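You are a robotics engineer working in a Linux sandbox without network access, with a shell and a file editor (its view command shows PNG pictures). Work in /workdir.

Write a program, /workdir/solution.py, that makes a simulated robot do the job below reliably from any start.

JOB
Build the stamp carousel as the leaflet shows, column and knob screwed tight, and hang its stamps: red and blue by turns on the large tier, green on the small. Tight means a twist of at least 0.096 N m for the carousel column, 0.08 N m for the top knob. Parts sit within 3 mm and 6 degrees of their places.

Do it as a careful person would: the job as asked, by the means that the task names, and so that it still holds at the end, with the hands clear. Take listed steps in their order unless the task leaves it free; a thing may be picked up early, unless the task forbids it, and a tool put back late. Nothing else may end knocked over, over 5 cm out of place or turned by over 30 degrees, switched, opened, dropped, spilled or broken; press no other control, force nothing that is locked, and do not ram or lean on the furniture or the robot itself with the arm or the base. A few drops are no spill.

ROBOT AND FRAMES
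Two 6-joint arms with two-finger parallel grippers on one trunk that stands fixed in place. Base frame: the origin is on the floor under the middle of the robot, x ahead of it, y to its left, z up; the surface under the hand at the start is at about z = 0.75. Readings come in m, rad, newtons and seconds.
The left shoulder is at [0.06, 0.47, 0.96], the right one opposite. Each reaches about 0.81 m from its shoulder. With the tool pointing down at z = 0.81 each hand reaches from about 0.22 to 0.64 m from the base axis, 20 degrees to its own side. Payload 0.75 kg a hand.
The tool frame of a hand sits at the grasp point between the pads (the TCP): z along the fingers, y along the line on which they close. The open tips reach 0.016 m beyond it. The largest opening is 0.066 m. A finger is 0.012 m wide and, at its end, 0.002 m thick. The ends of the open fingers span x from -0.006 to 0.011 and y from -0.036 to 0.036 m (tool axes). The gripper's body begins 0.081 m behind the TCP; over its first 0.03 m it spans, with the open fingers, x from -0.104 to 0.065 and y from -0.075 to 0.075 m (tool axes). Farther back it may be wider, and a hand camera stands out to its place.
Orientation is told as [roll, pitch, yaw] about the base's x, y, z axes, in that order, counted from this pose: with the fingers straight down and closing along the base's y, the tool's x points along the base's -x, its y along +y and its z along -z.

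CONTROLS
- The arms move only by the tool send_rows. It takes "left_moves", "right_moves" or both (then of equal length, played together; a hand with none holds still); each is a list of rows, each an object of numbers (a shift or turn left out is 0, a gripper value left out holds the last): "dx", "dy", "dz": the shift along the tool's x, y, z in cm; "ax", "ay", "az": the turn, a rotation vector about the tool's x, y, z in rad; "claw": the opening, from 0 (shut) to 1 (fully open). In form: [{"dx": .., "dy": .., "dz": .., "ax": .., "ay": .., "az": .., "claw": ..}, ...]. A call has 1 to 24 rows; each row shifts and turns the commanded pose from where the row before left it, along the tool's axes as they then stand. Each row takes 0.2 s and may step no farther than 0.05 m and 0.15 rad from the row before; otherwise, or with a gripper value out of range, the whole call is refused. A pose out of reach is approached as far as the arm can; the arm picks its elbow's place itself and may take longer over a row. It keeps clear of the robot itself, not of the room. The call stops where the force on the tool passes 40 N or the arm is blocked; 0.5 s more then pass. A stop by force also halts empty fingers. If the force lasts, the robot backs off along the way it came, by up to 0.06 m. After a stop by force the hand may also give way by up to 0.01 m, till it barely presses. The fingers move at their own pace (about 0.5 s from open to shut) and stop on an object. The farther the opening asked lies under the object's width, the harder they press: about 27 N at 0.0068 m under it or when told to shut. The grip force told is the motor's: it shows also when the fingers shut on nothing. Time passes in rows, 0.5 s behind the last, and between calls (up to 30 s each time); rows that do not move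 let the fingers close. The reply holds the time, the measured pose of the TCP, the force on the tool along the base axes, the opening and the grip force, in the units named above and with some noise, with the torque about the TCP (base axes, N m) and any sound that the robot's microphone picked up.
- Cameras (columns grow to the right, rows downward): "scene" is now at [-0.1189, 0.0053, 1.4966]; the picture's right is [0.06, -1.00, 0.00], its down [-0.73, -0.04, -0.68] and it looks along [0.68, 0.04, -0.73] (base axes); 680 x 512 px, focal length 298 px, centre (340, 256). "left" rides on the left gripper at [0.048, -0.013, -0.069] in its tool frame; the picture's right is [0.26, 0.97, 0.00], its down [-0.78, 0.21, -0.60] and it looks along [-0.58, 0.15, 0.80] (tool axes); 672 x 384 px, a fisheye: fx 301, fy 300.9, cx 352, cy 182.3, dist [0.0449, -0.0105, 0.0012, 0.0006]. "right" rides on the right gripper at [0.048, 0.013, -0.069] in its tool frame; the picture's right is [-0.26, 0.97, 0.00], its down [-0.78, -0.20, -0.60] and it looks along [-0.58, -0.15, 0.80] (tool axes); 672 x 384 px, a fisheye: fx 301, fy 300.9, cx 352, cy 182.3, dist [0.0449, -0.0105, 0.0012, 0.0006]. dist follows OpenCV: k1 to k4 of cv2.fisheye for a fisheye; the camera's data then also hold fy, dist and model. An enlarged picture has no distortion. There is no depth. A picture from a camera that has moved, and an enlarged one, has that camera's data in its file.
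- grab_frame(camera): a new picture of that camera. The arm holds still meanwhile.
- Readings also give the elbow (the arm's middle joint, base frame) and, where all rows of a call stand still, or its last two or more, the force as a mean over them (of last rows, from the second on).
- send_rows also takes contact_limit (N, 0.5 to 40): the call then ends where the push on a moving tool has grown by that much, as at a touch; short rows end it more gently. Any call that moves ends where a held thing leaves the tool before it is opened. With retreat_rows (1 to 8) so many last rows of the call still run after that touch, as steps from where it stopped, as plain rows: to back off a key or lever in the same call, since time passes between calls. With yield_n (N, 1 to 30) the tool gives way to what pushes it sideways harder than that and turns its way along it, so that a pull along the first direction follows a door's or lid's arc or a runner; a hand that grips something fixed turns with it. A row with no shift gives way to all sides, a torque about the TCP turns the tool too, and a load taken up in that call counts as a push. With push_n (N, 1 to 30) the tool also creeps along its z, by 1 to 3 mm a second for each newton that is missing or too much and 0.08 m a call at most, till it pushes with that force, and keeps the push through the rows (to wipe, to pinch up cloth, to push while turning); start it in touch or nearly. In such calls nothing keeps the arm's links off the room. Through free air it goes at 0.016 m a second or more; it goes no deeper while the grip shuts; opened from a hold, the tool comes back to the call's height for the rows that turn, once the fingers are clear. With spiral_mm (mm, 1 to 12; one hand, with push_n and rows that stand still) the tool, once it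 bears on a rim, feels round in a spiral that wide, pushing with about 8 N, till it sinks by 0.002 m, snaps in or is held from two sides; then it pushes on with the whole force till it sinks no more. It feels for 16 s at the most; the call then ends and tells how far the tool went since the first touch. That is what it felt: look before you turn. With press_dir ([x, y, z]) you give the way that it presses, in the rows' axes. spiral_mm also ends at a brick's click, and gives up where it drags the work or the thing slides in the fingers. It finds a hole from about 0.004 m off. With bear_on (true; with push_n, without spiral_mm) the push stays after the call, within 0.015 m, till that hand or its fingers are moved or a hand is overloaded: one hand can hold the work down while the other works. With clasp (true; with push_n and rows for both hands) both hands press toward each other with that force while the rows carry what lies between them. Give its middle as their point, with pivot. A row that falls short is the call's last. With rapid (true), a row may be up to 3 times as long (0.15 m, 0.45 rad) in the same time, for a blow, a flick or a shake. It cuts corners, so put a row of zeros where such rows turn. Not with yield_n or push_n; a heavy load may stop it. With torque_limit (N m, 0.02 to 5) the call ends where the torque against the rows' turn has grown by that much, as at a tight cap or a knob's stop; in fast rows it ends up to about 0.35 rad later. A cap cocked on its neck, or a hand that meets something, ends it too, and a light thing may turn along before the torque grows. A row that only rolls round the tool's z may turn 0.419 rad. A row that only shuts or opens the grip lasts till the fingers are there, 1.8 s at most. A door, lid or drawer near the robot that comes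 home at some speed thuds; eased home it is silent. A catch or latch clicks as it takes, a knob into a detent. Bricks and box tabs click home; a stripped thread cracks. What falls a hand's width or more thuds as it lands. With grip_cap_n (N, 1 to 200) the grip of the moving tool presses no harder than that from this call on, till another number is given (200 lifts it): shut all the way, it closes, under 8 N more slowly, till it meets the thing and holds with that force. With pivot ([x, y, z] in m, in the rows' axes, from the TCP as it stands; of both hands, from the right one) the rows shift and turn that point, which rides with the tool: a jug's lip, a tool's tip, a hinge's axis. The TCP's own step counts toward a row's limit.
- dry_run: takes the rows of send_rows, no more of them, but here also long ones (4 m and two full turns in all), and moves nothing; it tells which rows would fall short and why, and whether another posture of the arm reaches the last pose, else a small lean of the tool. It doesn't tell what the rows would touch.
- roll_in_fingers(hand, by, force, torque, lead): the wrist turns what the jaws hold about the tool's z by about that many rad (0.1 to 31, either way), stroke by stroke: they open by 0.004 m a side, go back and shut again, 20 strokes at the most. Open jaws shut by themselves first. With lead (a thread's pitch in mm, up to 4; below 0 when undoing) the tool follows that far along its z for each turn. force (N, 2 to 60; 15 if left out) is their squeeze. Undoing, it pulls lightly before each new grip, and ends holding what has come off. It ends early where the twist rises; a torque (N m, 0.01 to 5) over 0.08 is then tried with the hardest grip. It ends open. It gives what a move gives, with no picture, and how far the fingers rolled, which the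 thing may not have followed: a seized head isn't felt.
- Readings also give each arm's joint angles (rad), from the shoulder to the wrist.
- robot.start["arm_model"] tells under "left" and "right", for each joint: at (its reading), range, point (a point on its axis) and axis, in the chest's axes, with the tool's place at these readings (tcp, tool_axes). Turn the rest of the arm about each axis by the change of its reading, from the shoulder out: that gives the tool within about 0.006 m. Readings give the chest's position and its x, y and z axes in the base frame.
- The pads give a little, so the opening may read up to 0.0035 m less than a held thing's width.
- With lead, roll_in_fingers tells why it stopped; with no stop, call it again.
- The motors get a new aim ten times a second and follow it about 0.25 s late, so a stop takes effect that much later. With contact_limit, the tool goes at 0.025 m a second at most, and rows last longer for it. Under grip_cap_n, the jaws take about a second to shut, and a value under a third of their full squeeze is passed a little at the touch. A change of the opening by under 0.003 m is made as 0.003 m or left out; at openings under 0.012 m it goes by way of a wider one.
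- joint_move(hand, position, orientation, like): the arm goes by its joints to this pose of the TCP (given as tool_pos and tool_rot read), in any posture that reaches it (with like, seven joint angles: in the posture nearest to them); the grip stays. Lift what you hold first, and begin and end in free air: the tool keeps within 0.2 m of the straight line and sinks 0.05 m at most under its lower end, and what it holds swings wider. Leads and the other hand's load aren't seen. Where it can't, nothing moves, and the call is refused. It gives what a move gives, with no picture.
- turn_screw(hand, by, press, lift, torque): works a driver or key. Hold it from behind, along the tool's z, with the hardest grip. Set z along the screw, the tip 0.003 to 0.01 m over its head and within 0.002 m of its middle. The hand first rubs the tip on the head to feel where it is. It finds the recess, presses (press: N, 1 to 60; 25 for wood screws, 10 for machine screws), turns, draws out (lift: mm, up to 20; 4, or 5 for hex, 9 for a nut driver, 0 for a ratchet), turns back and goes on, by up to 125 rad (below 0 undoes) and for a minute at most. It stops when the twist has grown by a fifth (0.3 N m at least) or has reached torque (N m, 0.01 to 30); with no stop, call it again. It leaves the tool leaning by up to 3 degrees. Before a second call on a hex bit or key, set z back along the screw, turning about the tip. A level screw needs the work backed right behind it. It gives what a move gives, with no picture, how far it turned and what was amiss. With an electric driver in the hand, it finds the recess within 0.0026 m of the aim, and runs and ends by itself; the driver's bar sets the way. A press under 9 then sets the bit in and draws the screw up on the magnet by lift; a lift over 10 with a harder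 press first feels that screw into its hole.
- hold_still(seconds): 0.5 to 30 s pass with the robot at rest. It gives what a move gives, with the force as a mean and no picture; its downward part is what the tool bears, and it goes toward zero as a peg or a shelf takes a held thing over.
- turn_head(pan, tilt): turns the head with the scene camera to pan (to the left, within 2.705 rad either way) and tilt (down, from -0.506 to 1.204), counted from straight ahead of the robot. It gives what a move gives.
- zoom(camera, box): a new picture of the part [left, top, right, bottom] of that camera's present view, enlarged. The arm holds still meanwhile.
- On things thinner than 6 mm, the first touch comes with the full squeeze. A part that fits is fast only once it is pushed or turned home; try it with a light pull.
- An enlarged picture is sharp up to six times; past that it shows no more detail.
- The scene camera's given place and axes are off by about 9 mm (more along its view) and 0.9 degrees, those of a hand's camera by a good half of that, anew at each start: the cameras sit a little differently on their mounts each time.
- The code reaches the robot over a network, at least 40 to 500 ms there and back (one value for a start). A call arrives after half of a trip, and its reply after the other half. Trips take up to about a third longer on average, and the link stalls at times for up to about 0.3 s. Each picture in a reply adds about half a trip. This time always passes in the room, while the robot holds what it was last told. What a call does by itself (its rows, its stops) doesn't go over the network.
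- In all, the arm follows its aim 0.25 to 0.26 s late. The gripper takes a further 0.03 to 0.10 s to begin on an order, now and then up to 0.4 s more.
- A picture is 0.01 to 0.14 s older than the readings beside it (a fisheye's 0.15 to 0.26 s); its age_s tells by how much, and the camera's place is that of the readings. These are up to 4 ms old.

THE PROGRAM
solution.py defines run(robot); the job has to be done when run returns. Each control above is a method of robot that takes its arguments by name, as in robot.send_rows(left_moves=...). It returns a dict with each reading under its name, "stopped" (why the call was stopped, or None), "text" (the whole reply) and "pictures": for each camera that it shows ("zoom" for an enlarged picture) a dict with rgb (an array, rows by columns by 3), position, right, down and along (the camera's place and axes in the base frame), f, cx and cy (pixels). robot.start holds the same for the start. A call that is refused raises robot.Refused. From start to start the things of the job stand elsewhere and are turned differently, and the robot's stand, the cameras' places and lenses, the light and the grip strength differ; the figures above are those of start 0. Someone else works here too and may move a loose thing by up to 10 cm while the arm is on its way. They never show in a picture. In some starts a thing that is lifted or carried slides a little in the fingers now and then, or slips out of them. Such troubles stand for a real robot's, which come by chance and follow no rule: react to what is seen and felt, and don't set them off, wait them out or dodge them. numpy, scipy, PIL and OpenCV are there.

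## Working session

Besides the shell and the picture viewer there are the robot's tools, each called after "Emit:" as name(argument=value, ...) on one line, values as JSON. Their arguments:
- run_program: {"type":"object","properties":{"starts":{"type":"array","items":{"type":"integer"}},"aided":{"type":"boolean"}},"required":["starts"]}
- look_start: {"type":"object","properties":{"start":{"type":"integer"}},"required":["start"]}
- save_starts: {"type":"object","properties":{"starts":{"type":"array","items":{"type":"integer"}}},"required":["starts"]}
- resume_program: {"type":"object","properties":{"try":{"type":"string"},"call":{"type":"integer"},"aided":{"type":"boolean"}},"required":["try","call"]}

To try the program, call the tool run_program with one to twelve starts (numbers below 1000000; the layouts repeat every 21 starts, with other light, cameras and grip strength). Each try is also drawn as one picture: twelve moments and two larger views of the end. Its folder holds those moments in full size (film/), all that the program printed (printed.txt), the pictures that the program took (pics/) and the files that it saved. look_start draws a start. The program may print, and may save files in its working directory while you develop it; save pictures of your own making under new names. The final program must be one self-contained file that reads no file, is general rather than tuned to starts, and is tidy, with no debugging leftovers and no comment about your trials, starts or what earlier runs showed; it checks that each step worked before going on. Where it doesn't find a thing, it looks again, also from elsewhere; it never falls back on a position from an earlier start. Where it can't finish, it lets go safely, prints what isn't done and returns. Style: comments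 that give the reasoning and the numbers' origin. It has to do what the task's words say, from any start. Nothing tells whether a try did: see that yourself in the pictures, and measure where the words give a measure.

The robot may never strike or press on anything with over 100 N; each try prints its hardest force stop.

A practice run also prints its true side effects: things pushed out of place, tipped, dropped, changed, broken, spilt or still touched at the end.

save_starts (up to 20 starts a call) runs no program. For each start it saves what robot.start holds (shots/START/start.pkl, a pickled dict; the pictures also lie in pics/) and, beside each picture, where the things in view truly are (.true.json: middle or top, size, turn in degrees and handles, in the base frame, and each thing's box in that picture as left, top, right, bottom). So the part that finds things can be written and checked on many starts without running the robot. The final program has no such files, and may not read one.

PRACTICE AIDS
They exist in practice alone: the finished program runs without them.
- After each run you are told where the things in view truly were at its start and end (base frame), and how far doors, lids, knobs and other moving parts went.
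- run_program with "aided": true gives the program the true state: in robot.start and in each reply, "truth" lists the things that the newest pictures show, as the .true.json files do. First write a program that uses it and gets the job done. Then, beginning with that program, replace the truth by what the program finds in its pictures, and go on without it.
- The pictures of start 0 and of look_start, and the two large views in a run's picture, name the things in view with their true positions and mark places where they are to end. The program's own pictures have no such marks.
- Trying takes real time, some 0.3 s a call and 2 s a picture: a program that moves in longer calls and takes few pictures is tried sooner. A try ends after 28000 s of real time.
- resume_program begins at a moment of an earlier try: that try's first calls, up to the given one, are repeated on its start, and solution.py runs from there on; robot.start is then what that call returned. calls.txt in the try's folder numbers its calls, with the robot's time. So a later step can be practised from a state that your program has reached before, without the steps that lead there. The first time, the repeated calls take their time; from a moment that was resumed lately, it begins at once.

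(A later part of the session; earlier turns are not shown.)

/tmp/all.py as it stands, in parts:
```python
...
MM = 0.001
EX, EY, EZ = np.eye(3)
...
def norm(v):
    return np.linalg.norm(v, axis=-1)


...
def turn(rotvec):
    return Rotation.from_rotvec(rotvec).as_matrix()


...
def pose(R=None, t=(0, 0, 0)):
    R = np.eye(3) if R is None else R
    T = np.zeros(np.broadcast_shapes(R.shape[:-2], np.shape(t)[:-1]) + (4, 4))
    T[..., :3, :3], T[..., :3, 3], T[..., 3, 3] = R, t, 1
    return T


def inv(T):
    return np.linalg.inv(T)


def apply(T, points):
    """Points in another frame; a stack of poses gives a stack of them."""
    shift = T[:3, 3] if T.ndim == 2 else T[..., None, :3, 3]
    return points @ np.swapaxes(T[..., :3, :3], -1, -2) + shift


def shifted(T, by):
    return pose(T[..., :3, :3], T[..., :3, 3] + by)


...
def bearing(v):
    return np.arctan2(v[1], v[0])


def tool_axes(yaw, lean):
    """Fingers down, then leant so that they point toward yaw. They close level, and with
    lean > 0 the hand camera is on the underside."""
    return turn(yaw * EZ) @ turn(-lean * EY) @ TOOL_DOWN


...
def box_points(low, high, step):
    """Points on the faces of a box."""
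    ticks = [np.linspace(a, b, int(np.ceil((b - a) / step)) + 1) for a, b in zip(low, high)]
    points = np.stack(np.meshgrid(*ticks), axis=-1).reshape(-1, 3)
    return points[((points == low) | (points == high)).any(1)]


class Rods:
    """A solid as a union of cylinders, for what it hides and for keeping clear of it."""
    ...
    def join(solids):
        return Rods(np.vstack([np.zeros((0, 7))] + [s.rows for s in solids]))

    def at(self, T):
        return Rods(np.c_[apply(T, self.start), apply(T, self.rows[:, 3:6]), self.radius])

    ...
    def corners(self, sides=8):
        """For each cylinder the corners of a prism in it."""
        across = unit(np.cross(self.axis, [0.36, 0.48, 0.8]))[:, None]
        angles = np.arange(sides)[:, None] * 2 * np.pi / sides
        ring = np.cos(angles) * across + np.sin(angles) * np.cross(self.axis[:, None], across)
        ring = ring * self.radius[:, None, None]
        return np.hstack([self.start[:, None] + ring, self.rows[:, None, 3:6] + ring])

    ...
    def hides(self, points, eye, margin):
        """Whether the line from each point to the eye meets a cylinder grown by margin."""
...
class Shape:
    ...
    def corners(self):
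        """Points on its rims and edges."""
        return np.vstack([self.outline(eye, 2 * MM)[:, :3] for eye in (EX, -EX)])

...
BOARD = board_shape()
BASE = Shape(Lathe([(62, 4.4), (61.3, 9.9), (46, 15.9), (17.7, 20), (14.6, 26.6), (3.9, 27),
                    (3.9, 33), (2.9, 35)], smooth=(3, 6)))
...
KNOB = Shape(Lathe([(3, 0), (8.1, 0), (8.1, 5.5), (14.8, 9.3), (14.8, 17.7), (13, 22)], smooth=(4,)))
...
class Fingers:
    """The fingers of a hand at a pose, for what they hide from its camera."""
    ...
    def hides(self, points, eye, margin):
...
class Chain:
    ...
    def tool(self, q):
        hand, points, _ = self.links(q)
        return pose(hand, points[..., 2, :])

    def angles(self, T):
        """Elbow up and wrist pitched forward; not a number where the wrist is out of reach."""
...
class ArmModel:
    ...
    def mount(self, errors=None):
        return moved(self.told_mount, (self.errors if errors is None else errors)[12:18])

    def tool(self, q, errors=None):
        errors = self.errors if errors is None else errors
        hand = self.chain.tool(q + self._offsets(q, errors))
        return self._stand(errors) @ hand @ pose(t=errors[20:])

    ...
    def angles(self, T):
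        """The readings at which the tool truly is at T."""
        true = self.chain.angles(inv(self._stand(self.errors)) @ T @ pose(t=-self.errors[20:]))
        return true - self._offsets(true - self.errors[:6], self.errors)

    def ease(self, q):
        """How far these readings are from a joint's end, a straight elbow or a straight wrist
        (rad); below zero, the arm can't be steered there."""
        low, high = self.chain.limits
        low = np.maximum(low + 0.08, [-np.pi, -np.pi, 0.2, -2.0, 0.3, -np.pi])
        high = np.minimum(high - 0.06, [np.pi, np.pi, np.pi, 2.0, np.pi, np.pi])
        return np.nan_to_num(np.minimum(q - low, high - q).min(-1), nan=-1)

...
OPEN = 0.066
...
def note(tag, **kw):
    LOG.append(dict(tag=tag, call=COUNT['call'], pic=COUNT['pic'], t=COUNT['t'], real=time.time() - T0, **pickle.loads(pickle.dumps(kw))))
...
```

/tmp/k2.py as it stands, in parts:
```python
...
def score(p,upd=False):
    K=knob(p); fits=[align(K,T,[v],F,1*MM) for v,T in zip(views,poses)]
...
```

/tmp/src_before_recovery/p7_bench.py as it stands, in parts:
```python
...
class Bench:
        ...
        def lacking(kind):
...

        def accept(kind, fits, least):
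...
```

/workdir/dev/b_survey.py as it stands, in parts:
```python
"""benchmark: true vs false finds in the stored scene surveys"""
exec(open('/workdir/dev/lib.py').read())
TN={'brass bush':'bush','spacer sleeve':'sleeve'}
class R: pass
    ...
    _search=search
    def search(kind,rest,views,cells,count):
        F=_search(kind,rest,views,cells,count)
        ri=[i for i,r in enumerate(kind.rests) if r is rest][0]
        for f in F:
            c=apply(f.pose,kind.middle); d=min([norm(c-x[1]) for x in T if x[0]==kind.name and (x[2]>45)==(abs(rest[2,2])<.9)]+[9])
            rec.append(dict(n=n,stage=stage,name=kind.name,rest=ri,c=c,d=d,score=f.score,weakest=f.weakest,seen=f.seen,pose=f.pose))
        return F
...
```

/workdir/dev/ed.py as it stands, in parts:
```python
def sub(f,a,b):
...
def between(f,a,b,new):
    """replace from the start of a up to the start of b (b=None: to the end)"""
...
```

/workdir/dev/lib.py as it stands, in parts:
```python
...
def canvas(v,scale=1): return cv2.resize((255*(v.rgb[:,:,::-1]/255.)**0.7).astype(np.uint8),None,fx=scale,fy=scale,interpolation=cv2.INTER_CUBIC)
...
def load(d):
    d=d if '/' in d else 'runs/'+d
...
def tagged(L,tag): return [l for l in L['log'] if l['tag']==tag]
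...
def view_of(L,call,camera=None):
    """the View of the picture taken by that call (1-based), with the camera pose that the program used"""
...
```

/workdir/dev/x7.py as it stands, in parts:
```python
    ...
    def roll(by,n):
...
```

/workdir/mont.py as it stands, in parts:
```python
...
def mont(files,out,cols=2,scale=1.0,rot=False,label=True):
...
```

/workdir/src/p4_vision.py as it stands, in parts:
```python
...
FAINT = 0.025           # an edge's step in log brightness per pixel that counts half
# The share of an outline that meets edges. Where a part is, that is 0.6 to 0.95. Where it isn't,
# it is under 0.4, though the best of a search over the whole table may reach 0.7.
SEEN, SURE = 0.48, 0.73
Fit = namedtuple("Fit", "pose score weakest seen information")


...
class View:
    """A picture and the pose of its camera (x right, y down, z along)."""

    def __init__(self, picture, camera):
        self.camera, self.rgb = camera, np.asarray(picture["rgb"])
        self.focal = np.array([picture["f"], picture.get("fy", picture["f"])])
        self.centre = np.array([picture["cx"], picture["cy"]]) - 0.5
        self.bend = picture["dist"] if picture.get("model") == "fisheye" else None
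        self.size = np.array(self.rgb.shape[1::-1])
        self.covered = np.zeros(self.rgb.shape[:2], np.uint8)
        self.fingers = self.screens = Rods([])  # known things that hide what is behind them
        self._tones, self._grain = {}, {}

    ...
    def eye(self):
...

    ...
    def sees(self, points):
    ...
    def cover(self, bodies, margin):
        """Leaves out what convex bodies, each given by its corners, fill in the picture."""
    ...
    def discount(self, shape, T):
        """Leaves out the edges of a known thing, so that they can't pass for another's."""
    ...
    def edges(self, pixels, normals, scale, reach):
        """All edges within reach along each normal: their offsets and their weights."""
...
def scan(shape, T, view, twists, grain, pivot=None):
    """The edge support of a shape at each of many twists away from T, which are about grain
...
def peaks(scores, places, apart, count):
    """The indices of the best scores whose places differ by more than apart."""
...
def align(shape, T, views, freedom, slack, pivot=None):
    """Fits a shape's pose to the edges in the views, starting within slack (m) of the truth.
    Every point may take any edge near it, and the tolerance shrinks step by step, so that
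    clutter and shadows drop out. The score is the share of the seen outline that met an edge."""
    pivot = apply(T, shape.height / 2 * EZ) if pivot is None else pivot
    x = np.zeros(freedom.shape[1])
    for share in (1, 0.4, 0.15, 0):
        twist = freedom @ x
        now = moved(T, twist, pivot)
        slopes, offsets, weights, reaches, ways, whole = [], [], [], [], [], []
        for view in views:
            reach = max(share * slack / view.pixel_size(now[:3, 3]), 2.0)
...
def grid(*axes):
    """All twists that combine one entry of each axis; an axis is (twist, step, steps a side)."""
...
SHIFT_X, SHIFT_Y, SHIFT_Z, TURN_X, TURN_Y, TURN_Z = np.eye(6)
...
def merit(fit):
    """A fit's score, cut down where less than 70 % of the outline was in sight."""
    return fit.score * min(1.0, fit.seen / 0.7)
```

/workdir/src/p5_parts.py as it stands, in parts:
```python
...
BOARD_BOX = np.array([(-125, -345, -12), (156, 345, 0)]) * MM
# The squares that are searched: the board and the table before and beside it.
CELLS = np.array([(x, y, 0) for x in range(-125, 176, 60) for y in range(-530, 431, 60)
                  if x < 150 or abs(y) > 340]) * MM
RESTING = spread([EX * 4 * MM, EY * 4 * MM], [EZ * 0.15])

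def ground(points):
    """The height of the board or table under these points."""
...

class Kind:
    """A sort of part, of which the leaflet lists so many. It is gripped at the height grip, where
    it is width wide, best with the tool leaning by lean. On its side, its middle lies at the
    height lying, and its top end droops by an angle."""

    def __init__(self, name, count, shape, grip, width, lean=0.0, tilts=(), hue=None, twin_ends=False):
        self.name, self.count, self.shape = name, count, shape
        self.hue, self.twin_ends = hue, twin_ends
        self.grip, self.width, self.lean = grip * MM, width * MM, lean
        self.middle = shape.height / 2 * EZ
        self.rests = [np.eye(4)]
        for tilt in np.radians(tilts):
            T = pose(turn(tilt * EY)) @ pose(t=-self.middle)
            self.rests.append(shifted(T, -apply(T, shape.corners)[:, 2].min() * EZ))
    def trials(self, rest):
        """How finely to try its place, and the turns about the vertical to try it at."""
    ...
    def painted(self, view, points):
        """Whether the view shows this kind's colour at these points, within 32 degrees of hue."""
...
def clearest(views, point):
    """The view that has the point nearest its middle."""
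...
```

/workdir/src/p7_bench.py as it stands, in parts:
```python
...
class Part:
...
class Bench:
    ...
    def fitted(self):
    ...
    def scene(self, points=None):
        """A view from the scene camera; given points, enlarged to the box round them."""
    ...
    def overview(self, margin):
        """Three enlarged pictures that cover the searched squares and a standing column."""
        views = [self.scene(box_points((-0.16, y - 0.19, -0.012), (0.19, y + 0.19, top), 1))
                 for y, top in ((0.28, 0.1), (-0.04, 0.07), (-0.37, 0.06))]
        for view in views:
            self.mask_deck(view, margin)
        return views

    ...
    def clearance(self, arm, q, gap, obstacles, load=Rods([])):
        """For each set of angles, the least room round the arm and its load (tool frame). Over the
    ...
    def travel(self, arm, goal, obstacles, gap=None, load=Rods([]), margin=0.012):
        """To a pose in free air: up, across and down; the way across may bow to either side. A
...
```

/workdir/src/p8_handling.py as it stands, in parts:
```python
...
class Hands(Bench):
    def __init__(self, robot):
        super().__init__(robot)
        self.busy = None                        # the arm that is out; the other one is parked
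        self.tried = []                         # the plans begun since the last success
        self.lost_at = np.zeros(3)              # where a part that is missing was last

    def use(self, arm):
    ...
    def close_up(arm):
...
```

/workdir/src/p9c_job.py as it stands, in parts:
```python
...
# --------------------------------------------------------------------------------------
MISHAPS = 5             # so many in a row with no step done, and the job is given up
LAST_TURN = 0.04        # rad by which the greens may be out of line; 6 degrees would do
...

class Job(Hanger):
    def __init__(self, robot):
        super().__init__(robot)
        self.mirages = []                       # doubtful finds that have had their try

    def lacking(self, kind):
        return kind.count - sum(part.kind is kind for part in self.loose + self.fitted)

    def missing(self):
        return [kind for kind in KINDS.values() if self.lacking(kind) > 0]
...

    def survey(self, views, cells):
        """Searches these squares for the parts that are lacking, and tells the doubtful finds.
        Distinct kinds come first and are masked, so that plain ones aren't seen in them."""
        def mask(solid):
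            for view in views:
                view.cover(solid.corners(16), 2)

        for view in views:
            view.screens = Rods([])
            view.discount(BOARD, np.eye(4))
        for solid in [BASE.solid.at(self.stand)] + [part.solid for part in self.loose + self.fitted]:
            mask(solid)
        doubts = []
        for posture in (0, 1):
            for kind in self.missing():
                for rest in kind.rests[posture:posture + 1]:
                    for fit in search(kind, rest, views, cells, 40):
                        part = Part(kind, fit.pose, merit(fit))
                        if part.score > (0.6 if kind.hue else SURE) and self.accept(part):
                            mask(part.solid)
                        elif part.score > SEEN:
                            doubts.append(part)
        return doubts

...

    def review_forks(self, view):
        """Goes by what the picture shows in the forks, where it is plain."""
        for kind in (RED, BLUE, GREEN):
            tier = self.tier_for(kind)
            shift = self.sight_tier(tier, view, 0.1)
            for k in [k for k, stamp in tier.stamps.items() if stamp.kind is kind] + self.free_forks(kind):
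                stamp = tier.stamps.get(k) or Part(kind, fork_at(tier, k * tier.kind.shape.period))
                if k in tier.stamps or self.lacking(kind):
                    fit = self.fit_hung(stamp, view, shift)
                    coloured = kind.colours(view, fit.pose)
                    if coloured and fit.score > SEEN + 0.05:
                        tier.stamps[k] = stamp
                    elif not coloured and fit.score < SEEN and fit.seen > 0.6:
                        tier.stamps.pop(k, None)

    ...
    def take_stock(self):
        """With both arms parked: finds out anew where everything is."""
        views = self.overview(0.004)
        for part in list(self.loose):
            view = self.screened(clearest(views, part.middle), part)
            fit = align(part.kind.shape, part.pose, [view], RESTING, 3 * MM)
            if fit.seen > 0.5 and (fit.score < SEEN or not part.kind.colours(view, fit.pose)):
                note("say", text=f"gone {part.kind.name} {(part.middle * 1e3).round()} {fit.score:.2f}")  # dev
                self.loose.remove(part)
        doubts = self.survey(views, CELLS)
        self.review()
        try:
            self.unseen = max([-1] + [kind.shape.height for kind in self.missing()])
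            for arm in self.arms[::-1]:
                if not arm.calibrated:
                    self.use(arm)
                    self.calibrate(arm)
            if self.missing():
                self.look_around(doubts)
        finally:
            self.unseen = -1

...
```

```bash
cd /workdir && cat > /tmp/an.py <<'EOF'
import pickle,numpy as np
np.set_printoptions(precision=0,suppress=True)
for n in (0,2,3,5,7,9,12,14,16,19):
    R=pickle.load(open(f'/tmp/rec{n}.pkl','rb')); out=[]
    m=lambda r:min(1,r['seen']/.7)
    for name in ('column','knob','bush','sleeve'):
        tr={}
        for r in R:
            if r['name']==name and r['d']<.006:
                k=tuple((r['c']/.02).round()[:2]); 
                if k not in tr or r['score']>tr[k]['score']: tr[k]=r
        s=f"{name[:3]} T "+' '.join(f"{r['score']:.2f}/{r['weakest']:.2f}/{r['seen']:.1f}r{r['rest']}" for r in tr.values())
        F=[r for r in R if r['name']==name and r['d']>.012]
        f1=max(F,key=lambda r:r['score']*m(r)); f2=max(F,key=lambda r:(r['score']+r['weakest'])*m(r))
        for f in ([f1] if f1 is f2 else [f1,f2]): s+=f" F {f['score']:.2f}/{f['weakest']:.2f}/{f['seen']:.1f}r{f['rest']}s{f['stage']}@{f['c'][0]*1e3:.0f},{f['c'][1]*1e3:.0f}"
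        out.append(s)
    st=[r for r in R if 'stamp' in r['name'] and r['d']<.006]
    print(n,' | '.join(out), '| stamps min %.2f/%.2f'%(min(r['score'] for r in st),min(r['weakest'] for r in st)))
EOF
python3 /tmp/an.py
```

```text
0 col T 0.79/0.71/0.6r0 F 0.56/0.19/0.7r0s0@102,306 F 0.46/0.44/1.0r0s0@-35,-142 | kno T 0.87/0.77/0.9r0 F 0.60/0.18/1.0r1s1@191,376 F 0.54/0.46/1.0r3s1@207,-369 | bus T 0.96/0.89/1.0r0 0.95/0.89/1.0r0 F 0.73/0.13/0.8r1s1@118,327 F 0.63/0.56/1.0r0s0@200,-476 | sle T 0.85/0.76/0.7r0 F 0.48/0.33/0.8r0s0@139,328 F 0.45/0.39/0.9r0s0@92,299 | stamps min 0.76/0.65
2 col T 0.76/0.66/0.4r0 F 0.68/0.40/1.0r1s0@186,-469 | kno T  F 0.94/0.85/0.7r0s0@126,-19 | bus T 0.94/0.87/1.0r0 0.92/0.85/0.9r1 F 0.76/0.33/0.8r1s0@113,324 F 0.74/0.57/0.6r0s0@138,305 | sle T 0.88/0.68/0.7r0 F 0.65/0.40/0.9r1s1@123,307 F 0.59/0.53/1.0r1s1@196,-425 | stamps min 0.87/0.76
3 col T 0.80/0.66/0.7r0 F 0.66/0.37/1.0r1s1@186,-475 F 0.67/0.52/0.6r0s1@134,-125 | kno T 0.54/0.35/0.5r0 0.45/0.30/0.3r3 F 0.53/0.45/1.0r3s1@207,-369 F 0.52/0.47/1.0r3s1@192,-554 | bus T 0.97/0.91/1.0r0 0.97/0.91/1.0r0 F 0.64/0.45/1.0r0s0@101,379 F 0.63/0.57/1.0r0s0@190,-554 | sle T 0.78/0.63/0.7r1 F 0.56/0.48/1.0r1s0@197,-425 | stamps min 0.83/0.73
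5 col T 0.72/0.64/0.9r0 F 0.70/0.36/1.0r1s0@190,-442 F 0.61/0.48/1.0r1s0@181,-503 | kno T 0.51/0.25/0.3r0 F 0.91/0.80/0.8r0s0@125,-107 | bus T 0.94/0.86/0.9r0 0.91/0.82/1.0r0 F 0.76/0.23/1.0r1s1@204,357 F 0.61/0.54/1.0r0s0@198,-497 | sle T 0.82/0.68/0.7r0 F 0.65/0.53/0.6r1s1@138,312 | stamps min 0.81/0.76
7 col T 0.74/0.63/0.5r0 F 0.57/0.46/1.0r1s0@193,-469 | kno T  F 0.87/0.77/1.0r0s0@107,-100 | bus T 0.95/0.89/1.0r0 0.90/0.82/0.9r0 F 0.79/0.15/0.7r1s1@-24,55 F 0.73/0.60/1.0r1s1@107,314 | sle T 0.78/0.71/0.9r0 F 0.58/0.48/1.0r1s1@202,-407 | stamps min 0.82/0.75
9 col T 0.78/0.67/0.7r0 F 0.51/0.36/0.8r1s1@199,-436 | kno T  F 0.86/0.73/0.8r0s0@132,-54 | bus T 0.95/0.90/1.0r0 0.93/0.87/1.0r0 F 0.58/0.47/1.0r0s0@-46,-427 | sle T 0.82/0.72/1.0r0 F 0.54/0.49/0.9r1s1@206,-408 | stamps min 0.73/0.51
12 col T 0.61/0.56/0.5r0 F 0.65/0.36/1.0r1s0@191,-436 | kno T 0.23/0.15/0.5r0 0.35/0.22/0.4r3 F 0.67/0.53/0.6r2s1@136,332 | bus T 0.96/0.90/1.0r0 0.93/0.86/1.0r0 F 0.73/0.14/0.9r1s1@103,329 F 0.66/0.58/1.0r1s1@105,318 | sle T 0.93/0.03/0.3r0 F 0.61/0.40/0.8r1s0@146,341 F 0.63/0.45/0.7r1s0@165,349 | stamps min 0.74/0.60
14 col T  F 0.68/0.41/1.0r1s0@190,-445 F 0.65/0.45/1.0r1s0@182,-500 | kno T  F 0.89/0.81/1.0r0s0@107,-100 | bus T 0.96/0.88/1.0r0 0.92/0.84/1.0r0 F 0.62/0.54/1.0r0s0@200,-474 | sle T  F 0.67/0.46/1.0r1s0@193,-559 F 0.62/0.55/1.0r1s0@202,-379 | stamps min 0.86/0.76
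16 col T 0.79/0.63/0.6r0 F 0.57/0.18/0.8r0s0@144,-201 F 0.49/0.41/1.0r1s0@191,-471 | kno T  F 0.85/0.76/1.0r0s0@107,-100 | bus T 0.95/0.89/1.0r0 0.85/0.73/1.0r1 F 0.77/0.20/0.9r1s0@105,330 F 0.66/0.44/1.0r1s0@106,318 | sle T 0.84/0.76/1.0r0 F 0.65/0.39/0.8r1s1@129,311 F 0.59/0.49/0.7r1s1@168,348 | stamps min 0.80/0.69
19 col T 0.78/0.59/0.9r0 F 0.56/0.32/0.8r0s0@122,319 F 0.49/0.39/1.0r1s1@185,-504 | kno T  F 0.86/0.78/1.0r0s0@107,-100 | bus T 0.96/0.91/1.0r0 0.94/0.88/0.8r0 F 0.65/0.48/1.0r1s1@38,103 | sle T 0.88/0.82/1.0r0 F 0.59/0.41/1.0r1s1@55,112 | stamps min 0.83/0.78
```

```bash
cd /workdir && for s in 3 12 2 0; do echo "== $s"; python3 - <<EOF
import pickle,re
L=pickle.load(open('runs/018_start$s/log.pkl','rb'))
for l in L['log']:
    if l['tag']=='say' and re.match('lookout|found (col|kno|sle|bus)|TROUBLE|gone|reloc',l['text']): print(l['call'],l['text'][:110],end=' ; ')
    if l['tag']=='state' and l['label'].startswith('stock'): print(l['label'])
print()
EOF
done 2>&1 | cut -c1-900 | head -70
```

```text
== 3
9 found column [111. 313.  74.] 0.82  ; 9 found knob [ 119. -116.   11.] 0.88  ; 9 found bush [-108.   30.    5.] 0.96  ; 9 found bush [-40. 115.   5.] 0.96  ; 54 lookout left [-150.    0.  130.] cells 34 for ['sleeve'] ; 56 lookout left [-50.   0. 220.] cells 30 for ['sleeve'] ; 58 lookout left [-150. -100.  130.] cells 35 for ['sleeve'] ; 62 lookout right [  50. -400.  130.] cells 29 for ['sleeve'] ; 64 lookout right [ -50. -300.  130.] cells 31 for ['sleeve'] ; 67 lookout left [-50. 100. 130.] cells 34 for ['sleeve'] ; 69 lookout left [-50. 200. 130.] cells 36 for ['sleeve'] ; 72 lookout right [ -50. -500.  130.] cells 24 for ['sleeve'] ; 74 lookout right [ -50. -100.  130.] cells 31 for ['sleeve'] ; 78 lookout left [-50. 300. 130.] cells 32 for ['sleeve']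 ; 79 found sleeve [137. 295.   8.] 0.72 lying ; stock79
79 relocating bush to [ 85. 210.   5.] with left lean 0.00 cost 1.1 later 1.0 ; 271 TROUBLE Trouble('the left arm was stopped on its way')['step', 'build', 'thread', 'line_up', 'carry', 'travel' ; 280 lookout left [-150.  200.  130.] cells 35 for ['large tier'] ; stock281
310 relocating small tier to [ 25. 190.   8.] with left lean -0.17 cost 0.9 later 0.9 ; 322 relocating small tier to [ 25. 190.   8.] with left lean 0.00 cost 1.0 later 0.9 ; 333 relocating small tier to [ 25. 190.   8.] with left lean -0.35 cost 1.1 later 1.2 ; 345 relocating small tier to [ 25. 190.   8.] with left lean 0.17 cost 1.4 later 1.2 ; 359 TROUBLE Trouble('neither hand gets at the sleeve')['step', 'build', 'thread', 'prepare'] ; stock367
367 relocating small tier to [ 25. 190.   8.] with left lean -0.17 cost 1.4 later 1.4 ; 378 relocating small tier to [ 25. 190.   8.] with left lean 0.00 cost 1.5 later 1.4 ; 389 relocating small tier to [ 25. 190.   8.] with left lean 0.35 cost 1.6 later 1.4 ; 401 relocating small tier to [ 25. 190.   8.] with left lean -0.35 cost 1.6 later 1.7 ; 406 TROUBLE Trouble('the left arm was stopped on its way')['step', 'build', 'thread', 'prepare', '<genexpr>', 'rel ; stock413
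413 relocating small tier to [ 25. 190.   8.] with left lean -0.61 cost 1.7 later 1.7 ; 424 relocating small tier to [ 25. 190.   8.] with left lean 0.17 cost 1.9 later 1.7 ; 438 relocating small tier to [ 25. 190.   8.] with left lean -0.17 cost 1.9 later 1.8 ; 450 relocating small tier to [ 25. 190.   8.] with left lean 0.52 cost 2.0 later 1.8 ; 462 TROUBLE Trouble('neither hand gets at the sleeve')['step', 'build', 'thread', 'prepare'] ; stock470
470 relocating small tier to [ 25. 190.   8.] with left lean 0.00 cost 2.0 later 1.9 ; 483 relocating small tier to [ 25. 190.   8.] with left lean 0.35 cost 2.1 later 1.9 ; 495 relocating small tier to [ 25. 190.   8.] with left lean -0.35 cost 2.1 later 2.1 ; 507 relocating small tier to [ 25. 190.   8.] with left lean -0.61 cost 2.2 later 2.1 ; 524 TROUBLE Trouble('neither hand gets at the sleeve')['step', 'build', 'thread', 'prepare'] ; stock531
531 relocating small tier to [ 25. 190.   8.] with left lean 0.63 cost 2.3 later 2.1 ; 545 relocating small tier to [ 25. 190.   8.] with left lean 0.17 cost 2.4 later 2.2 ; 557 relocating small tier to [ 25. 190.   8.] with left lean -0.17 cost 2.4 later 2.3 ; 571 relocating small tier to [ 25. 190.   8.] with left lean 0.52 cost 2.5 later 2.3 ; 583 TROUBLE Trouble('neither hand gets at the sleeve')['step', 'build', 'thread', 'prepare'] ; 
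== 12
9 found column [111. 313.  74.] 0.76  ; 9 found knob [ 120. -108.   11.] 0.89  ; 9 found bush [-40. 115.   5.] 0.96  ; 9 found bush [103.  15.   5.] 0.95  ; 52 lookout left [-50.   0. 220.] cells 31 for ['sleeve'] ; 54 lookout left [-50. 300. 130.] cells 30 for ['sleeve'] ; 56 lookout left [-50.   0. 220.] cells 26 for ['sleeve'] ; 59 lookout right [  50. -400.  130.] cells 27 for ['sleeve'] ; 61 lookout right [ -50. -100.  130.] cells 36 for ['sleeve'] ; 63 lookout right [ -50. -100.  130.] cells 32 for ['sleeve'] ; 65 lookout right [ -50. -500.  130.] cells 27 for ['sleeve'] ; 68 lookout left [-50. 300. 130.] cells 30 for ['sleeve'] ; 69 found sleeve [162. 353.  13.] 0.84  ; stock69
69 relocating bush to [ 85. 210.   5.] with left lean 0.00 cost 1.2 later 1.0 ; 341 TROUBLE Trouble('the left arm was stopped on its way')['step', 'build', 'catch_thread', 'line_up', 'carry', 't ; 351 lookout right [  50. -200.  220.] cells 24 for ['knob'] ; 352 found knob [ 69. -69.  14.] 0.75 lying ; stock352
352 relocating green stamp to [ 105. -150.   33.] with right lean 0.35 cost 1.2 later 1.1 ; 366 relocating green stamp to [ 105. -150.   33.] with right lean 0.52 cost 1.2 later 1.1 ; 377 relocating green stamp to [ 105. -150.   33.] with right lean 0.63 cost 1.3 later 1.2 ; 388 relocating green stamp to [ 65. 150.  33.] with left lean 0.52 cost 1.3 later 1.2 ; 403 TROUBLE Trouble('neither hand gets at the knob')['step', 'build', 'catch_thread', 'prepare'] ; 410 gone knob [ 69. -69.  14.] 0.41 ; 413 lookout right [  50. -200.  220.] cells 24 for ['knob'] ; 415 lookout right [ -50. -200.  130.] cells 34 for ['knob'] ; 416 found knob [ 68. -68.  14.] 0.77 lying ; stock416
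416 relocating green stamp to [105. 190.  33.] with left lean 0.35 cost 1.4 later 1.2 ; 431 relocating blue stamp to [ 105. -110.   33.] with right lean 0.35 cost 1.2 later 1.1 ; 444 relocating blue stamp to [  65. -150.   33.] with right lean 0.52 cost 1.3 later 1.2 ; 456 relocating blue stamp to [  65. -150.   33.] with right lean 0.17 cost 1.3 later 1.3 ; 467 TROUBLE Trouble('neither hand gets at the knob')['step', 'build', 'catch_thread', 'prepare'] ; stock474
474 relocating blue stamp to [  65. -150.   33.] with right lean 0.63 cost 1.3 later 1.3 ; 488 relocating blue stamp to [-95. -90.  33.] with left lean 0.52 cost 1.3 later 1.3 ; 505 relocating red stamp to [  85. -130.   33.] with right lean 0.35 cost 1.3 later 1.1 ; 521 relocating red stamp to [105. -90.  33.] with right lean 0.52 cost 1.2 later 1.2 ; 533 TROUBLE Trouble('neither hand gets at the knob')['step', 'build', 'catch_thread', 'prepare'] ; stock541
541 relocating red stamp to [  85. -210.   33.] with right lean 0.63 cost 1.5 later 1.3 ; 555 relocating red stamp to [  65. -190.   33.] with right lean 0.17 cost 1.3 later 1.3 ; 568 relocating red stamp to [  65. -190.   33.] with left lean 0.52 cost 1.2 later 1.3 ; 584 relocating red stamp to [   5. -170.   33.] with left lean 0.63 cost 1.4 later 1.4 ; 601 TROUBLE Trouble('neither hand gets at the knob')['step', 'build', 'catch_thread', 'prepare'] ; 
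== 2
9 found column [111. 313.  74.] 0.80  ; 9 found knob [126. -19.  11.] 0.94  ; 9 found bush [-40. 115.   5.] 0.96  ; 9 found sleeve [108. 389.  13.] 0.86  ; 9 found bush [-137.   78.   -2.] 0.92 lying ; stock54
54 relocating knob to [ 85. 210.  11.] with left lean -0.17 cost 1.7 later 1.7 ; 370 TROUBLE Trouble("the knob isn't where it was")['step', 'build', 'catch_thread', 'pick', 'find_resting', 'lose' ; 379 lookout left [ 50. 200. 220.] cells 27 for ['knob'] ; 380 found knob [ 26. 146.  11.] 0.74  ; stock380
382 TROUBLE Trouble("the knob isn't where it was")['step', 'build', 'catch_thread', 'pick', 'find_resting', 'lose' ; 390 lookout left [-150.  100.  130.] cells 28 for ['knob'] ; 392 lookout left [-50. 200. 130.] cells 37 for ['knob'] ; 394 lookout left [-50. 200. 130.] cells 33 for ['knob'] ; 396 lookout left [-150. -100.  130.] cells 33 for ['knob'] ; 399 lookout right [ -50. -400.  130.] cells 31 for ['knob'] ; 401 lookout right [ -50. -300.  130.] cells 38 for ['knob'] ; 405 lookout left [ 50. 100. 220.] cells 24 for ['knob'] ; 407 lookout left [-50. 200. 130.] cells 34 for ['knob'] ; 409 lookout left [-150. -200.  130.] cells 28 for ['knob'] ; 412 lookout left [-50. 400. 130.] cells 25 for ['knob'] ; 413 found knob [ 27. 145.  11.] 0.71  ; stock413
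415 TROUBLE Trouble("the knob isn't where it was")['step', 'build', 'catch_thread', 'pick', 'find_resting', 'lose' ; 423 lookout left [-150.  100.  130.] cells 28 for ['knob'] ; 425 lookout left [-50. 200. 130.] cells 37 for ['knob'] ; 427 lookout left [-50. 200. 130.] cells 33 for ['knob'] ; 429 lookout left [-150. -100.  130.] cells 33 for ['knob'] ; 432 lookout right [ -50. -400.  130.] cells 31 for ['knob'] ; 434 lookout right [ -50. -300.  130.] cells 38 for ['knob'] ; 438 lookout left [ 50. 100. 220.] cells 24 for ['knob'] ; 439 found knob [ 26. 145.  11.] 0.74  ; stock439
459 TROUBLE Trouble("the knob isn't to be seen in the fingers")['step', 'build', 'catch_thread', 'line_up', 'find_ ; stock473
475 TROUBLE Trouble("the knob isn't where it was")['step', 'build', 'catch_thread', 'pick', 'find_resting', 'lose' ; 
== 0
9 found column [111. 313.  74.] 0.82  ; 9 found knob [ 112. -112.   11.] 0.88  ; 9 found bush [-111.   39.    5.] 0.95  ; 9 found bush [-40. 115.   5.] 0.95  ; 9 found sleeve [110. 250.  25.] 0.85  ; stock50
50 relocating knob to [-95. 130.  11.] with left lean 0.35 cost 2.0 later 1.8 ; 279 TROUBLE Trouble('the left arm was stopped on its way')['step', 'build', 'thread', 'line_up', 'carry', 'travel' ; stock286
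292 TROUBLE Trouble('the left arm finds no way')['step', 'build', 'thread', 'line_up', 'carry', 'travel'] ; stock304
336 TROUBLE Trouble('the left arm finds no way')['step', 'build', 'thread', 'line_up', 'carry', 'travel'] ; stock349
390 TROUBLE Trouble("the knob isn't on its seat")['step', 'build', 'catch_thread', 'check_seat', 'lose'] ; 396 found knob [  70. -103.   11.] 0.76  ; stock397
505 TROUBLE Trouble("the knob doesn't catch on its thread")['step', 'build', 'catch_thread'] ; 516 gone knob [-55. 150.  11.] 0.42 ; 516 found knob [-59. 148.  11.] 0.74  ; stock517
623 TROUBLE Trouble("the knob doesn't catch on its thread")['step', 'build', 'catch_thread'] ; 634 gone knob [ 45. 150.  11.] 0.30 ; 634 found knob [ 43. 148.  14.] 0.78 lying ; stock635
637 TROUBLE Trouble("the knob isn't where it was")['step', 'build', 'catch_thread', 'pick', 'find_resting', 'lose' ; 643 found knob [ 43. 148.  14.] 0.79 lying ; stock644
647 TROUBLE Trouble("the knob isn't where it was")['step', 'build', 'catch_thread', 'pick', 'find_resting', 'lose' ; 
```

```bash
cd /workdir && python3 - <<'EOF'
import pickle,numpy as np
np.set_printoptions(precision=1,suppress=True,linewidth=200)
for s in (0,2,3,5,7,12):
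    L=pickle.load(open(f'runs/018_start{s}/log.pkl','rb')); n=0
    for l in L['log']:
        if l['tag']=='where' and l['what']!='lowered' and l['call']<400:
            print(s,l['call'],l['what'],l['p'],'tilt',np.degrees(l['axis'][:2]),'f',np.array(l['f']),f"gap {l['gap']*1e3:.1f}")
EOF
```

```text
0 81 first stroke [ 0.3  0.8 30.4] tilt [ 0.1 -0.3] f [-3.2  2.1 -1.7] gap 7.0
0 82 pulled [-0.1  3.7 30.8] tilt [ 0.4 -0.7] f [  0.    0.4 -10.7] gap 7.3
0 386 first stroke [ -1.1   2.5 174.1] tilt [-0.3  0.4] f [ 2.5 -3.   2.5] gap 28.8
0 387 pulled [ -1.5   2.3 176.4] tilt [-0.3  0.4] f [ 4.6 -3.6  0.5] gap 28.8
2 84 first stroke [ 0.8 -3.1 33.7] tilt [-0.5  0.3] f [ 1.2 -0.4  0.9] gap 7.2
2 85 pulled [ 1.1 -3.5 38.3] tilt [-0.6  0.4] f [ 0.5  0.  -1.5] gap 7.2
2 94 first stroke [ 0.9 -1.1 32.6] tilt [-0.3  0. ] f [ 1.4 -0.6 -2.1] gap 7.2
2 95 pulled [ 1.1 -1.5 36.6] tilt [-0.4  0.1] f [-0.1  0.1 -2.5] gap 7.2
2 103 first stroke [ 0.5 -2.9 33.9] tilt [-0.4  0.1] f [ 1.2 -0.3 -2.1] gap 7.2
2 104 pulled [ 2.6 -3.9 37.5] tilt [-0.7  0.1] f [ 1.6 -1.  -1.8] gap 7.2
2 112 first stroke [ 2.4 -3.2 33.6] tilt [-0.5  0.2] f [ 1.1 -1.7 -0.2] gap 7.2
2 113 pulled [ 2.9 -4.  37.9] tilt [-0.7  0.3] f [ 0.3 -1.  -1.2] gap 7.2
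2 121 first stroke [ 1.7 -2.7 33. ] tilt [-0.5  0.6] f [-1.1  0.6 -1.8] gap 7.2
2 122 pulled [ 3.7 -3.5 37. ] tilt [-0.7  0.8] f [ 2.2 -1.2 -0.7] gap 7.2
2 131 first stroke [ 0.5 -3.6 34.5] tilt [-0.5  0.4] f [ 3.2 -2.1  3.1] gap 7.2
2 132 pulled [ 0.8 -4.2 40.1] tilt [-0.5  0.4] f [-0.1 -0.1 -1.7] gap 7.2
2 141 first stroke [ 3.8 -0.8 33.5] tilt [-0.3  0.2] f [ 1.7 -2.1 -0.4] gap 7.2
2 142 pulled [ 4.7 -1.3 39.7] tilt [-0.5  0.4] f [ 0.1 -0.1 -2. ] gap 7.2
2 150 first stroke [ 1.5  0.2 31.1] tilt [-0.6  0.5] f [ 6.9 -5.1 -1.3] gap 7.2
2 151 pulled [-0.4  1.4 32.1] tilt [-0.1  0.3] f [ 2.9 -1.8 -9.3] gap 7.2
3 107 first stroke [ 0.9 -0.6 31.8] tilt [-0.4  0.2] f [ 1.9 -1.6 -2.3] gap 6.9
3 108 pulled [ 2.  -1.4 36. ] tilt [-0.5  0.4] f [ 1.9 -2.3 -1.9] gap 6.9
3 117 first stroke [ 0.9  0.2 32.1] tilt [-0.3  0.3] f [ 1.5 -0.9 -1.8] gap 6.9
3 118 pulled [ 1.3 -1.3 36.9] tilt [-0.   0.4] f [ 1.  -0.2 -3. ] gap 6.9
3 132 first stroke [ 2.4 -1.2 31.5] tilt [-0.5  0.4] f [ 6.4 -5.3 -1.7] gap 6.9
3 133 pulled [-1.   1.3 32.1] tilt [ 0.3 -0.1] f [ -0.5   0.5 -12.5] gap 6.9
5 90 first stroke [ 1.3  0.3 30.6] tilt [-0.3 -0.1] f [-2.   3.5 -0.6] gap 7.2
5 91 pulled [ 1.5  3.3 30.6] tilt [-0.3 -0.8] f [ 2.5 -1.7  0.9] gap 7.2
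5 341 first stroke [  1.4   2.9 173. ] tilt [ 0.  -0.1] f [-4.  -7.1 -1. ] gap 28.8
5 342 pulled [  0.    2.  173.2] tilt [0.5 0.1] f [ 0.8 -0.9 -9. ] gap 28.8
7 92 first stroke [ 2.1 -1.2 31.1] tilt [-0.5  0.4] f [ 2.4 -2.3 -2.3] gap 7.3
7 93 pulled [ 2.  -2.4 35.8] tilt [-0.5  0.6] f [ 0.4  0.  -2.6] gap 7.3
7 107 first stroke [ 0.   0.4 31.4] tilt [-0.3  0.1] f [ 2.9 -3.6 -2.3] gap 7.3
7 108 pulled [-0.9  0.2 36.1] tilt [-0.2  0.2] f [ 1.5 -2.1 -1.9] gap 7.3
7 119 first stroke [-1.3 -3.6 33.6] tilt [-0.5  0.4] f [ 2.2 -5.   1.4] gap 7.3
7 120 pulled [-0.4 -3.7 36.4] tilt [-0.5  0.4] f [ 0.6 -1.1 -2.1] gap 7.3
7 129 first stroke [ 1.8 -0.9 30.4] tilt [-0.1  0.2] f [ 4.9 -4.3 -2.2] gap 7.3
7 130 pulled [ 2.  -0.4 30.4] tilt [-0.1  0.2] f [ 4.4 -5.2 -6.3] gap 7.3
7 363 first stroke [ -7.1  -2.9 175. ] tilt [-0.1  0.3] f [ 1.4 -3.3  4.2] gap 28.7
7 364 pulled [ -7.2  -3.8 180.2] tilt [-0.1  0.4] f [-0.5 -0.1 -2.4] gap 28.7
7 372 first stroke [ -3.5  -0.3 172.1] tilt [-0.1  0.5] f [ 5.8 -5.8  1.6] gap 29.0
7 373 pulled [ -4.2   0.5 172.6] tilt [0.1 0.3] f [  0.1   0.4 -12.7] gap 29.0
12 97 first stroke [ 0.7  0.  33.5] tilt [-0.5  0.4] f [-0.2  0.9 -1.8] gap 7.0
12 98 pulled [ 0.1 -0.8 39.7] tilt [-0.6  0.8] f [ 1.1 -0.3 -1.7] gap 7.0
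12 110 first stroke [ 0.9  0.4 31.1] tilt [-0.2  0.1] f [ 1.6 -1.1 -5.4] gap 7.0
12 111 pulled [-2.2  2.5 31.6] tilt [ 0.3 -0.4] f [ -0.1  -1.9 -11.9] gap 7.0
```

```bash
cd /workdir && python3 dev/r.py 018_start0 372 392 | cut -c1-200
```

```text
c373 t783 resting knob 0.84 1.00 grip [-95.8 130.5  15.1] d [-0.8  0.5  0.1] rot [0. 0. 0.]
c375 t787 gripped knob gap 28.8 miss [ 0.6  0.1 -0.5]
c377 t789 held knob 0.81 0.96 grip [ 0.2  0.2 11.9] d [-0.5  0.2 -0.4] rot [-0.1 -0.7 -0. ]
c379 t794 held knob 0.77 0.96 grip [ 0.5  0.1 11.3] d [ 0.3 -0.1 -0.6] rot [-0.   0.1 -0. ]
c379 t794 stack 0.70 0.35 [-1.5  1.2  0.1]
c381 t796 held knob 0.81 0.96 grip [ 0.5  0.2 11.2] d [ 0.  0. -0.] rot [0. 0. 0.]
c381 t796 stack 0.73 0.28 [-1.5  1.8  0.2]
c386 t808 first stroke [ -1.1   2.5 174.1] tilt [-0.3  0.4] f [ 2.5 -3.   2.5] tq [0.04, 0.12, 0.02] gap 28.8  
c387 t809 pulled [ -1.5   2.3 176.4] tilt [-0.3  0.4] f [ 4.6 -3.6  0.5] tq [0.08, 0.07, 0.0] gap 28.8  
c390 t812 stack 0.57 0.45 [-0.5  2.7  0.4]
c390 t812 resting knob 0.34 1.00 grip [ -0.6   2.7 186.4] d [-0.   0.  -1.6] rot [0. 0. 0.]
c390 t812 TROUBLE Trouble("the knob isn't on its seat")['step', 'build', 'catch_thread', 'check_seat', 'lose']
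```

```bash
cd /workdir
cat > /tmp/e1.py <<'EOF'
import sys; sys.path.insert(0,'/workdir/dev')
from ed import *
sub('p4_vision.py','''# The share of an outline that meets edges. Where a part is, that is 0.6 to 0.95. Where it isn't,
# it is under 0.4, though the best of a search over the whole table may reach 0.7.
SEEN, SURE = 0.48, 0.73
Fit = namedtuple("Fit", "pose score weakest seen information")
''','''# A fit's score is the share of the outline in sight that meets edges; weakest is that share among
# the pieces that run one way, for the way in which it is least.
Fit = namedtuple("Fit", "pose score weakest seen information")
# Where a part is, the score is 0.6 to 0.95; where it isn't, under 0.4. The best that a search of
# the whole table finds by chance has an evidence of up to 0.66.
SEEN, SURE = 0.48, 0.69
''')
sub('p4_vision.py','''    clutter and shadows drop out. The score is the share of the seen outline that met an edge."""''','''    clutter and shadows drop out."""''')
sub('p4_vision.py','''    return fit.score * min(1.0, fit.seen / 0.7)
''','''    return fit.score * min(1.0, fit.seen / 0.7)


def evidence(fit):
    """How far a find in clutter is believed. Straight edges pass for the sides of a rod or a tube
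    but not for its ends, so the worst met way counts half."""
    return (fit.score + fit.weakest) / 2 * min(1.0, fit.seen / 0.55)
''')
between('p5_parts.py','# The squares that are searched','RESTING =','''# The squares that are searched: the board, and the table as far as a part may be moved or roll.
CELLS = np.array([(x, y, 0) for x in range(-185, 176, 60) for y in range(-470, 491, 60)
                  if x < 150 or abs(y) > 340]) * MM
''')
between('p5_parts.py','class Kind:','    def __init__','''class Kind:
    """A sort of part, of which the leaflet lists so many. It is gripped at the height grip, where
    it is width wide, best with the tool leaning by lean. Besides upright it can rest with its axis
    at these tilts (degrees), the first of which is on its side."""

''')
between('p5_parts.py','def search(kind',None,'''def search(kind, rests, views, cells, count):
    """Fits of a part in one of these rests in squares of 6 cm round these points, the best first.
    For each rest, so many of the likeliest places are fitted."""
    fits = []
    for rest in rests:
        grain, turns = kind.trials(rest)
        square = grid((SHIFT_X, grain, round(0.03 / grain)), (SHIFT_Y, grain, round(0.03 / grain)))
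        scores, poses = [], []
        for middle in cells * np.array([1, 1, 0]):
            view = clearest(views, middle)
            square[:, 2] = ground(middle + square[:, :3])
            for angle in turns:
                T = pose(turn(angle * EZ), middle) @ rest
                shifts = square[kind.painted(view, apply(T, kind.grip * EZ) + square[:, :3])]
                if len(shifts):
                    support = scan(kind.shape, T, view, shifts, grain)
                    for k in peaks(support, shifts[:, :2], 0.012, 2):
                        scores.append(support[k])
                        poses.append(shifted(T, shifts[k, :3]))
        if scores:
            places = apply(np.array(poses), kind.middle[None])[:, 0]
            fits += [align(kind.shape, poses[k], [clearest(views, places[k])], RESTING, 1.2 * grain)
                     for k in peaks(np.array(scores), places, 0.008, count)]
    return sorted(fits, key=evidence, reverse=True)


def best_rest(kind, fit, views):
    """The fit, or a better one about the same place: one rest may pass for another."""
    middle = apply(fit.pose, kind.middle)
    others = [other for other in search(kind, kind.rests, views, middle[None], 3)
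              if norm(apply(other.pose, kind.middle) - middle) < kind.shape.height / 2 + 5 * MM]
    return max([fit, *others], key=lambda found: evidence(found) + 0.02 * (found is fit))
''')
between('p9c_job.py','MISHAPS = 5','class Job','''MISHAPS = 8             # so many in a row with no step done, and the job is given up
LAST_TURN = 0.04        # rad by which the greens may be out of line; 6 degrees would do
# Nine marks in each searched square, 1 cm over the ground, to tell what a camera has in sight.
MARKS = CELLS[:, None] + grid((SHIFT_X, 0.02, 1), (SHIFT_Y, 0.02, 1))[:, :3]
MARKS = MARKS.reshape(-1, 3) + (ground(MARKS).reshape(-1, 1) + 0.01) * EZ


''')
between('p9c_job.py','class Job','    def lacking','''class Job(Hanger):
''')
between('p9c_job.py','    def survey(self','    def review_forks','''    def belief(self, kind, fit):
        """The evidence for a find, less for each time that a closer look found nothing there."""
        middle = apply(fit.pose, kind.middle)
        return evidence(fit) - 0.08 * sum(other is kind and norm(spot - middle) < 0.012
                                          for other, spot in self.mirages)

    def survey(self, views, cells):
        """Searches these squares for the parts that are lacking, and tells the doubtful finds.
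        Distinct kinds come first and are masked, so that plain ones aren't seen in them."""
        def mask(solid):
            for view in views:
                view.cover(solid.corners(16), 2)

        for view in views:
            view.screens = Rods([])
            view.discount(BOARD, np.eye(4))
        for solid in [BASE.solid.at(self.stand)] + [part.solid for part in self.loose + self.fitted]:
            mask(solid)
        doubts = []
        for rests in (slice(1), slice(1, None)):
            for kind in self.missing():
                for rank, fit in enumerate(search(kind, kind.rests[rests], views, cells, 40)):
                    if self.lacking(kind) <= 0 or evidence(fit) < 0.4:
                        break
                    if rank < 3 and kind.shape is KNOB:
                        fit = best_rest(kind, fit, views)
                    part = Part(kind, fit.pose, self.belief(kind, fit))
                    if part.score > (0.55 if kind.hue else SURE) and self.accept(part):
                        mask(part.solid)
                    else:
                        doubts.append(part)
        return doubts

    def lookouts(self):
        """Poses for a look with a hand camera: the arm, the pose, and how well it sees each mark,
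        from 1 within 0.18 m to 0 at 0.38 m, where a bush is only 8 pixels high."""
        places = [np.array([x, y, z]) for x in (-0.18, -0.1, -0.02, 0.06) for y in np.arange(-5, 6) * 0.09
                  for z in (0.12, 0.2)]
        obstacles, found = self.obstacles(), []
        for arm in self.arms:
            shoulder = apply(self.base, arm.chain.shoulder)
            q = arm.model.angles(np.array([pose(tool_axes(bearing(place - shoulder) + yaw, lean), place)
                                           for place in places for yaw in (-1.1, 0, 1.1)
                                           for lean in (-0.4, 0.1)]))
            q = q[arm.model.ease(q) > 0.15]
            view = View(arm.lens, arm.model.mount())
            view.fingers = Fingers(np.eye(4), OPEN)
            for T in arm.model.tool(q[self.clearance(arm, q, OPEN, obstacles) > 0.03]):
                local = apply(inv(T), MARKS)
                sight = np.clip((0.38 - norm(local - view.eye)) / 0.2, 0, 1)
                sight[sight > 0] *= view.sees(local[sight > 0])
                sight[sight > 0] *= ~obstacles.hides(MARKS[sight > 0], apply(T, view.eye), 4 * MM)
                found.append((arm, T, sight))
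        return found

    def look_around(self, views, doubts):
        """Searches with the hand cameras: first at the best doubtful finds, round where a part was
        lost and in what the scene camera's views don't show, then everywhere. If that finds nothing
        sure, the best doubtful finds are tried."""
        worth = 0.15 + ~np.any([view.sees(MARKS) for view in views], axis=0)
        worth += 2 * (norm((MARKS - self.lost_at)[:, :2]) < 0.1)
        for kind in self.missing():
            for part in sorted((part for part in doubts if part.kind is kind), key=score)[-3:]:
                worth[norm(MARKS - part.middle).argmin()] += 300 * max(part.score - 0.45, 0)
        lookouts = self.lookouts()
        for _ in range(min(12, len(lookouts))):
            gains = [sight @ worth * (1 if arm is self.busy else 0.8) for arm, _, sight in lookouts]
            arm, T, sight = lookouts.pop(np.argmax(gains))
            self.use(arm)
            self.travel(arm, T, self.obstacles(), gap=OPEN, margin=0.03)
            note("say", text=f"lookout {arm.name} {(T[:3, 3] * 1e3).round()} for {[k.name for k in self.missing()]}")  # dev
            doubts += self.survey([self.close_up(arm)], CELLS[sight.reshape(len(CELLS), -1).any(1)])
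            worth *= 1 - 0.85 * sight
            if not self.missing():
                return
        for part in sorted(doubts, key=score, reverse=True):
            if part.score > 0.5:
                self.accept(part)

''')
sub('p9c_job.py','self.look_around(doubts)','self.look_around(views, doubts)')
sub('p9c_job.py','''class Job(Hanger):
''','''def score(part):
    return part.score


class Job(Hanger):
''')
sub('p8_handling.py','''        self.lost_at = np.zeros(3)              # where a part that is missing was last
''','''        self.lost_at = np.full(3, np.inf)       # where a part that is missing was last
        self.mirages = []                       # the kinds and places of finds that proved wrong
''')
sub('p7_bench.py','''        views = [self.scene(box_points((-0.16, y - 0.19, -0.012), (0.19, y + 0.19, top), 1))
                 for y, top in ((0.28, 0.1), (-0.04, 0.07), (-0.37, 0.06))]''','''        views = [self.scene(box_points((-0.2, y - 0.2, -0.012), (0.2, y + 0.2, top), 1))
                 for y, top in ((0.33, 0.1), (0, 0.07), (-0.32, 0.06))]''')
EOF
python3 /tmp/e1.py && python3 - <<'EOF'
exec(open('/workdir/dev/lib.py').read())
L=load('018_start3')
for l in tagged(L,'call')[:10]:
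    print(l['call'],l['name'],l['kw'].get('box'))
L=load('018_start5')
for l in tagged(L,'call')[:10]:
    print(l['call'],l['name'],l['kw'].get('box'))
V=[view_of(L,c) for c in (7,8,9)]
mont([canvas(v) for v in V],'/tmp/a.png',3,0.8)
EOF
```

```text
1 joint_move None
2 joint_move None
3 grab_frame None
4 zoom [137.4953643585622, 227.90108060847336, 307.7388450104493, 349.60869293754735]
5 zoom [253.14788600094198, 243.12366101316834, 398.6985046535036, 366.14863878867584]
6 zoom [375.02343404558735, 254.98792663336883, 535.3834562846738, 384.8199058282148]
7 zoom [137.8305387891699, 228.03143000689684, 307.84054842181087, 349.36262175768877]
8 zoom [253.09993010828623, 243.195496591728, 398.6586879467676, 365.95117122724423]
9 zoom [374.89076504100274, 255.014152452757, 535.3856998845604, 384.7170305849852]
10 zoom [274.9998308760952, 244.24136587706127, 356.627364280684, 335.52267240821584]
1 joint_move None
2 joint_move None
3 grab_frame None
4 zoom [155.05374624139392, 259.1544307437658, 308.0328224636331, 372.4141822397118]
5 zoom [279.3346068477339, 261.93197857035045, 415.0524642670473, 366.47024359508885]
6 zoom [375.1049245175343, 260.6980926389854, 526.5066053154358, 360.55635130718827]
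7 zoom [155.74922743812624, 259.3046237498801, 308.13671944688883, 371.7146335659696]
8 zoom [279.34459885664046, 262.1406331606231, 414.58565146388287, 365.93358255248177]
9 zoom [374.98242412777097, 260.9625831121877, 525.8514471531549, 360.1735161918055]
10 zoom [291.8708056249562, 262.6680134847109, 371.8708056249562, 343.0748583518268]
```

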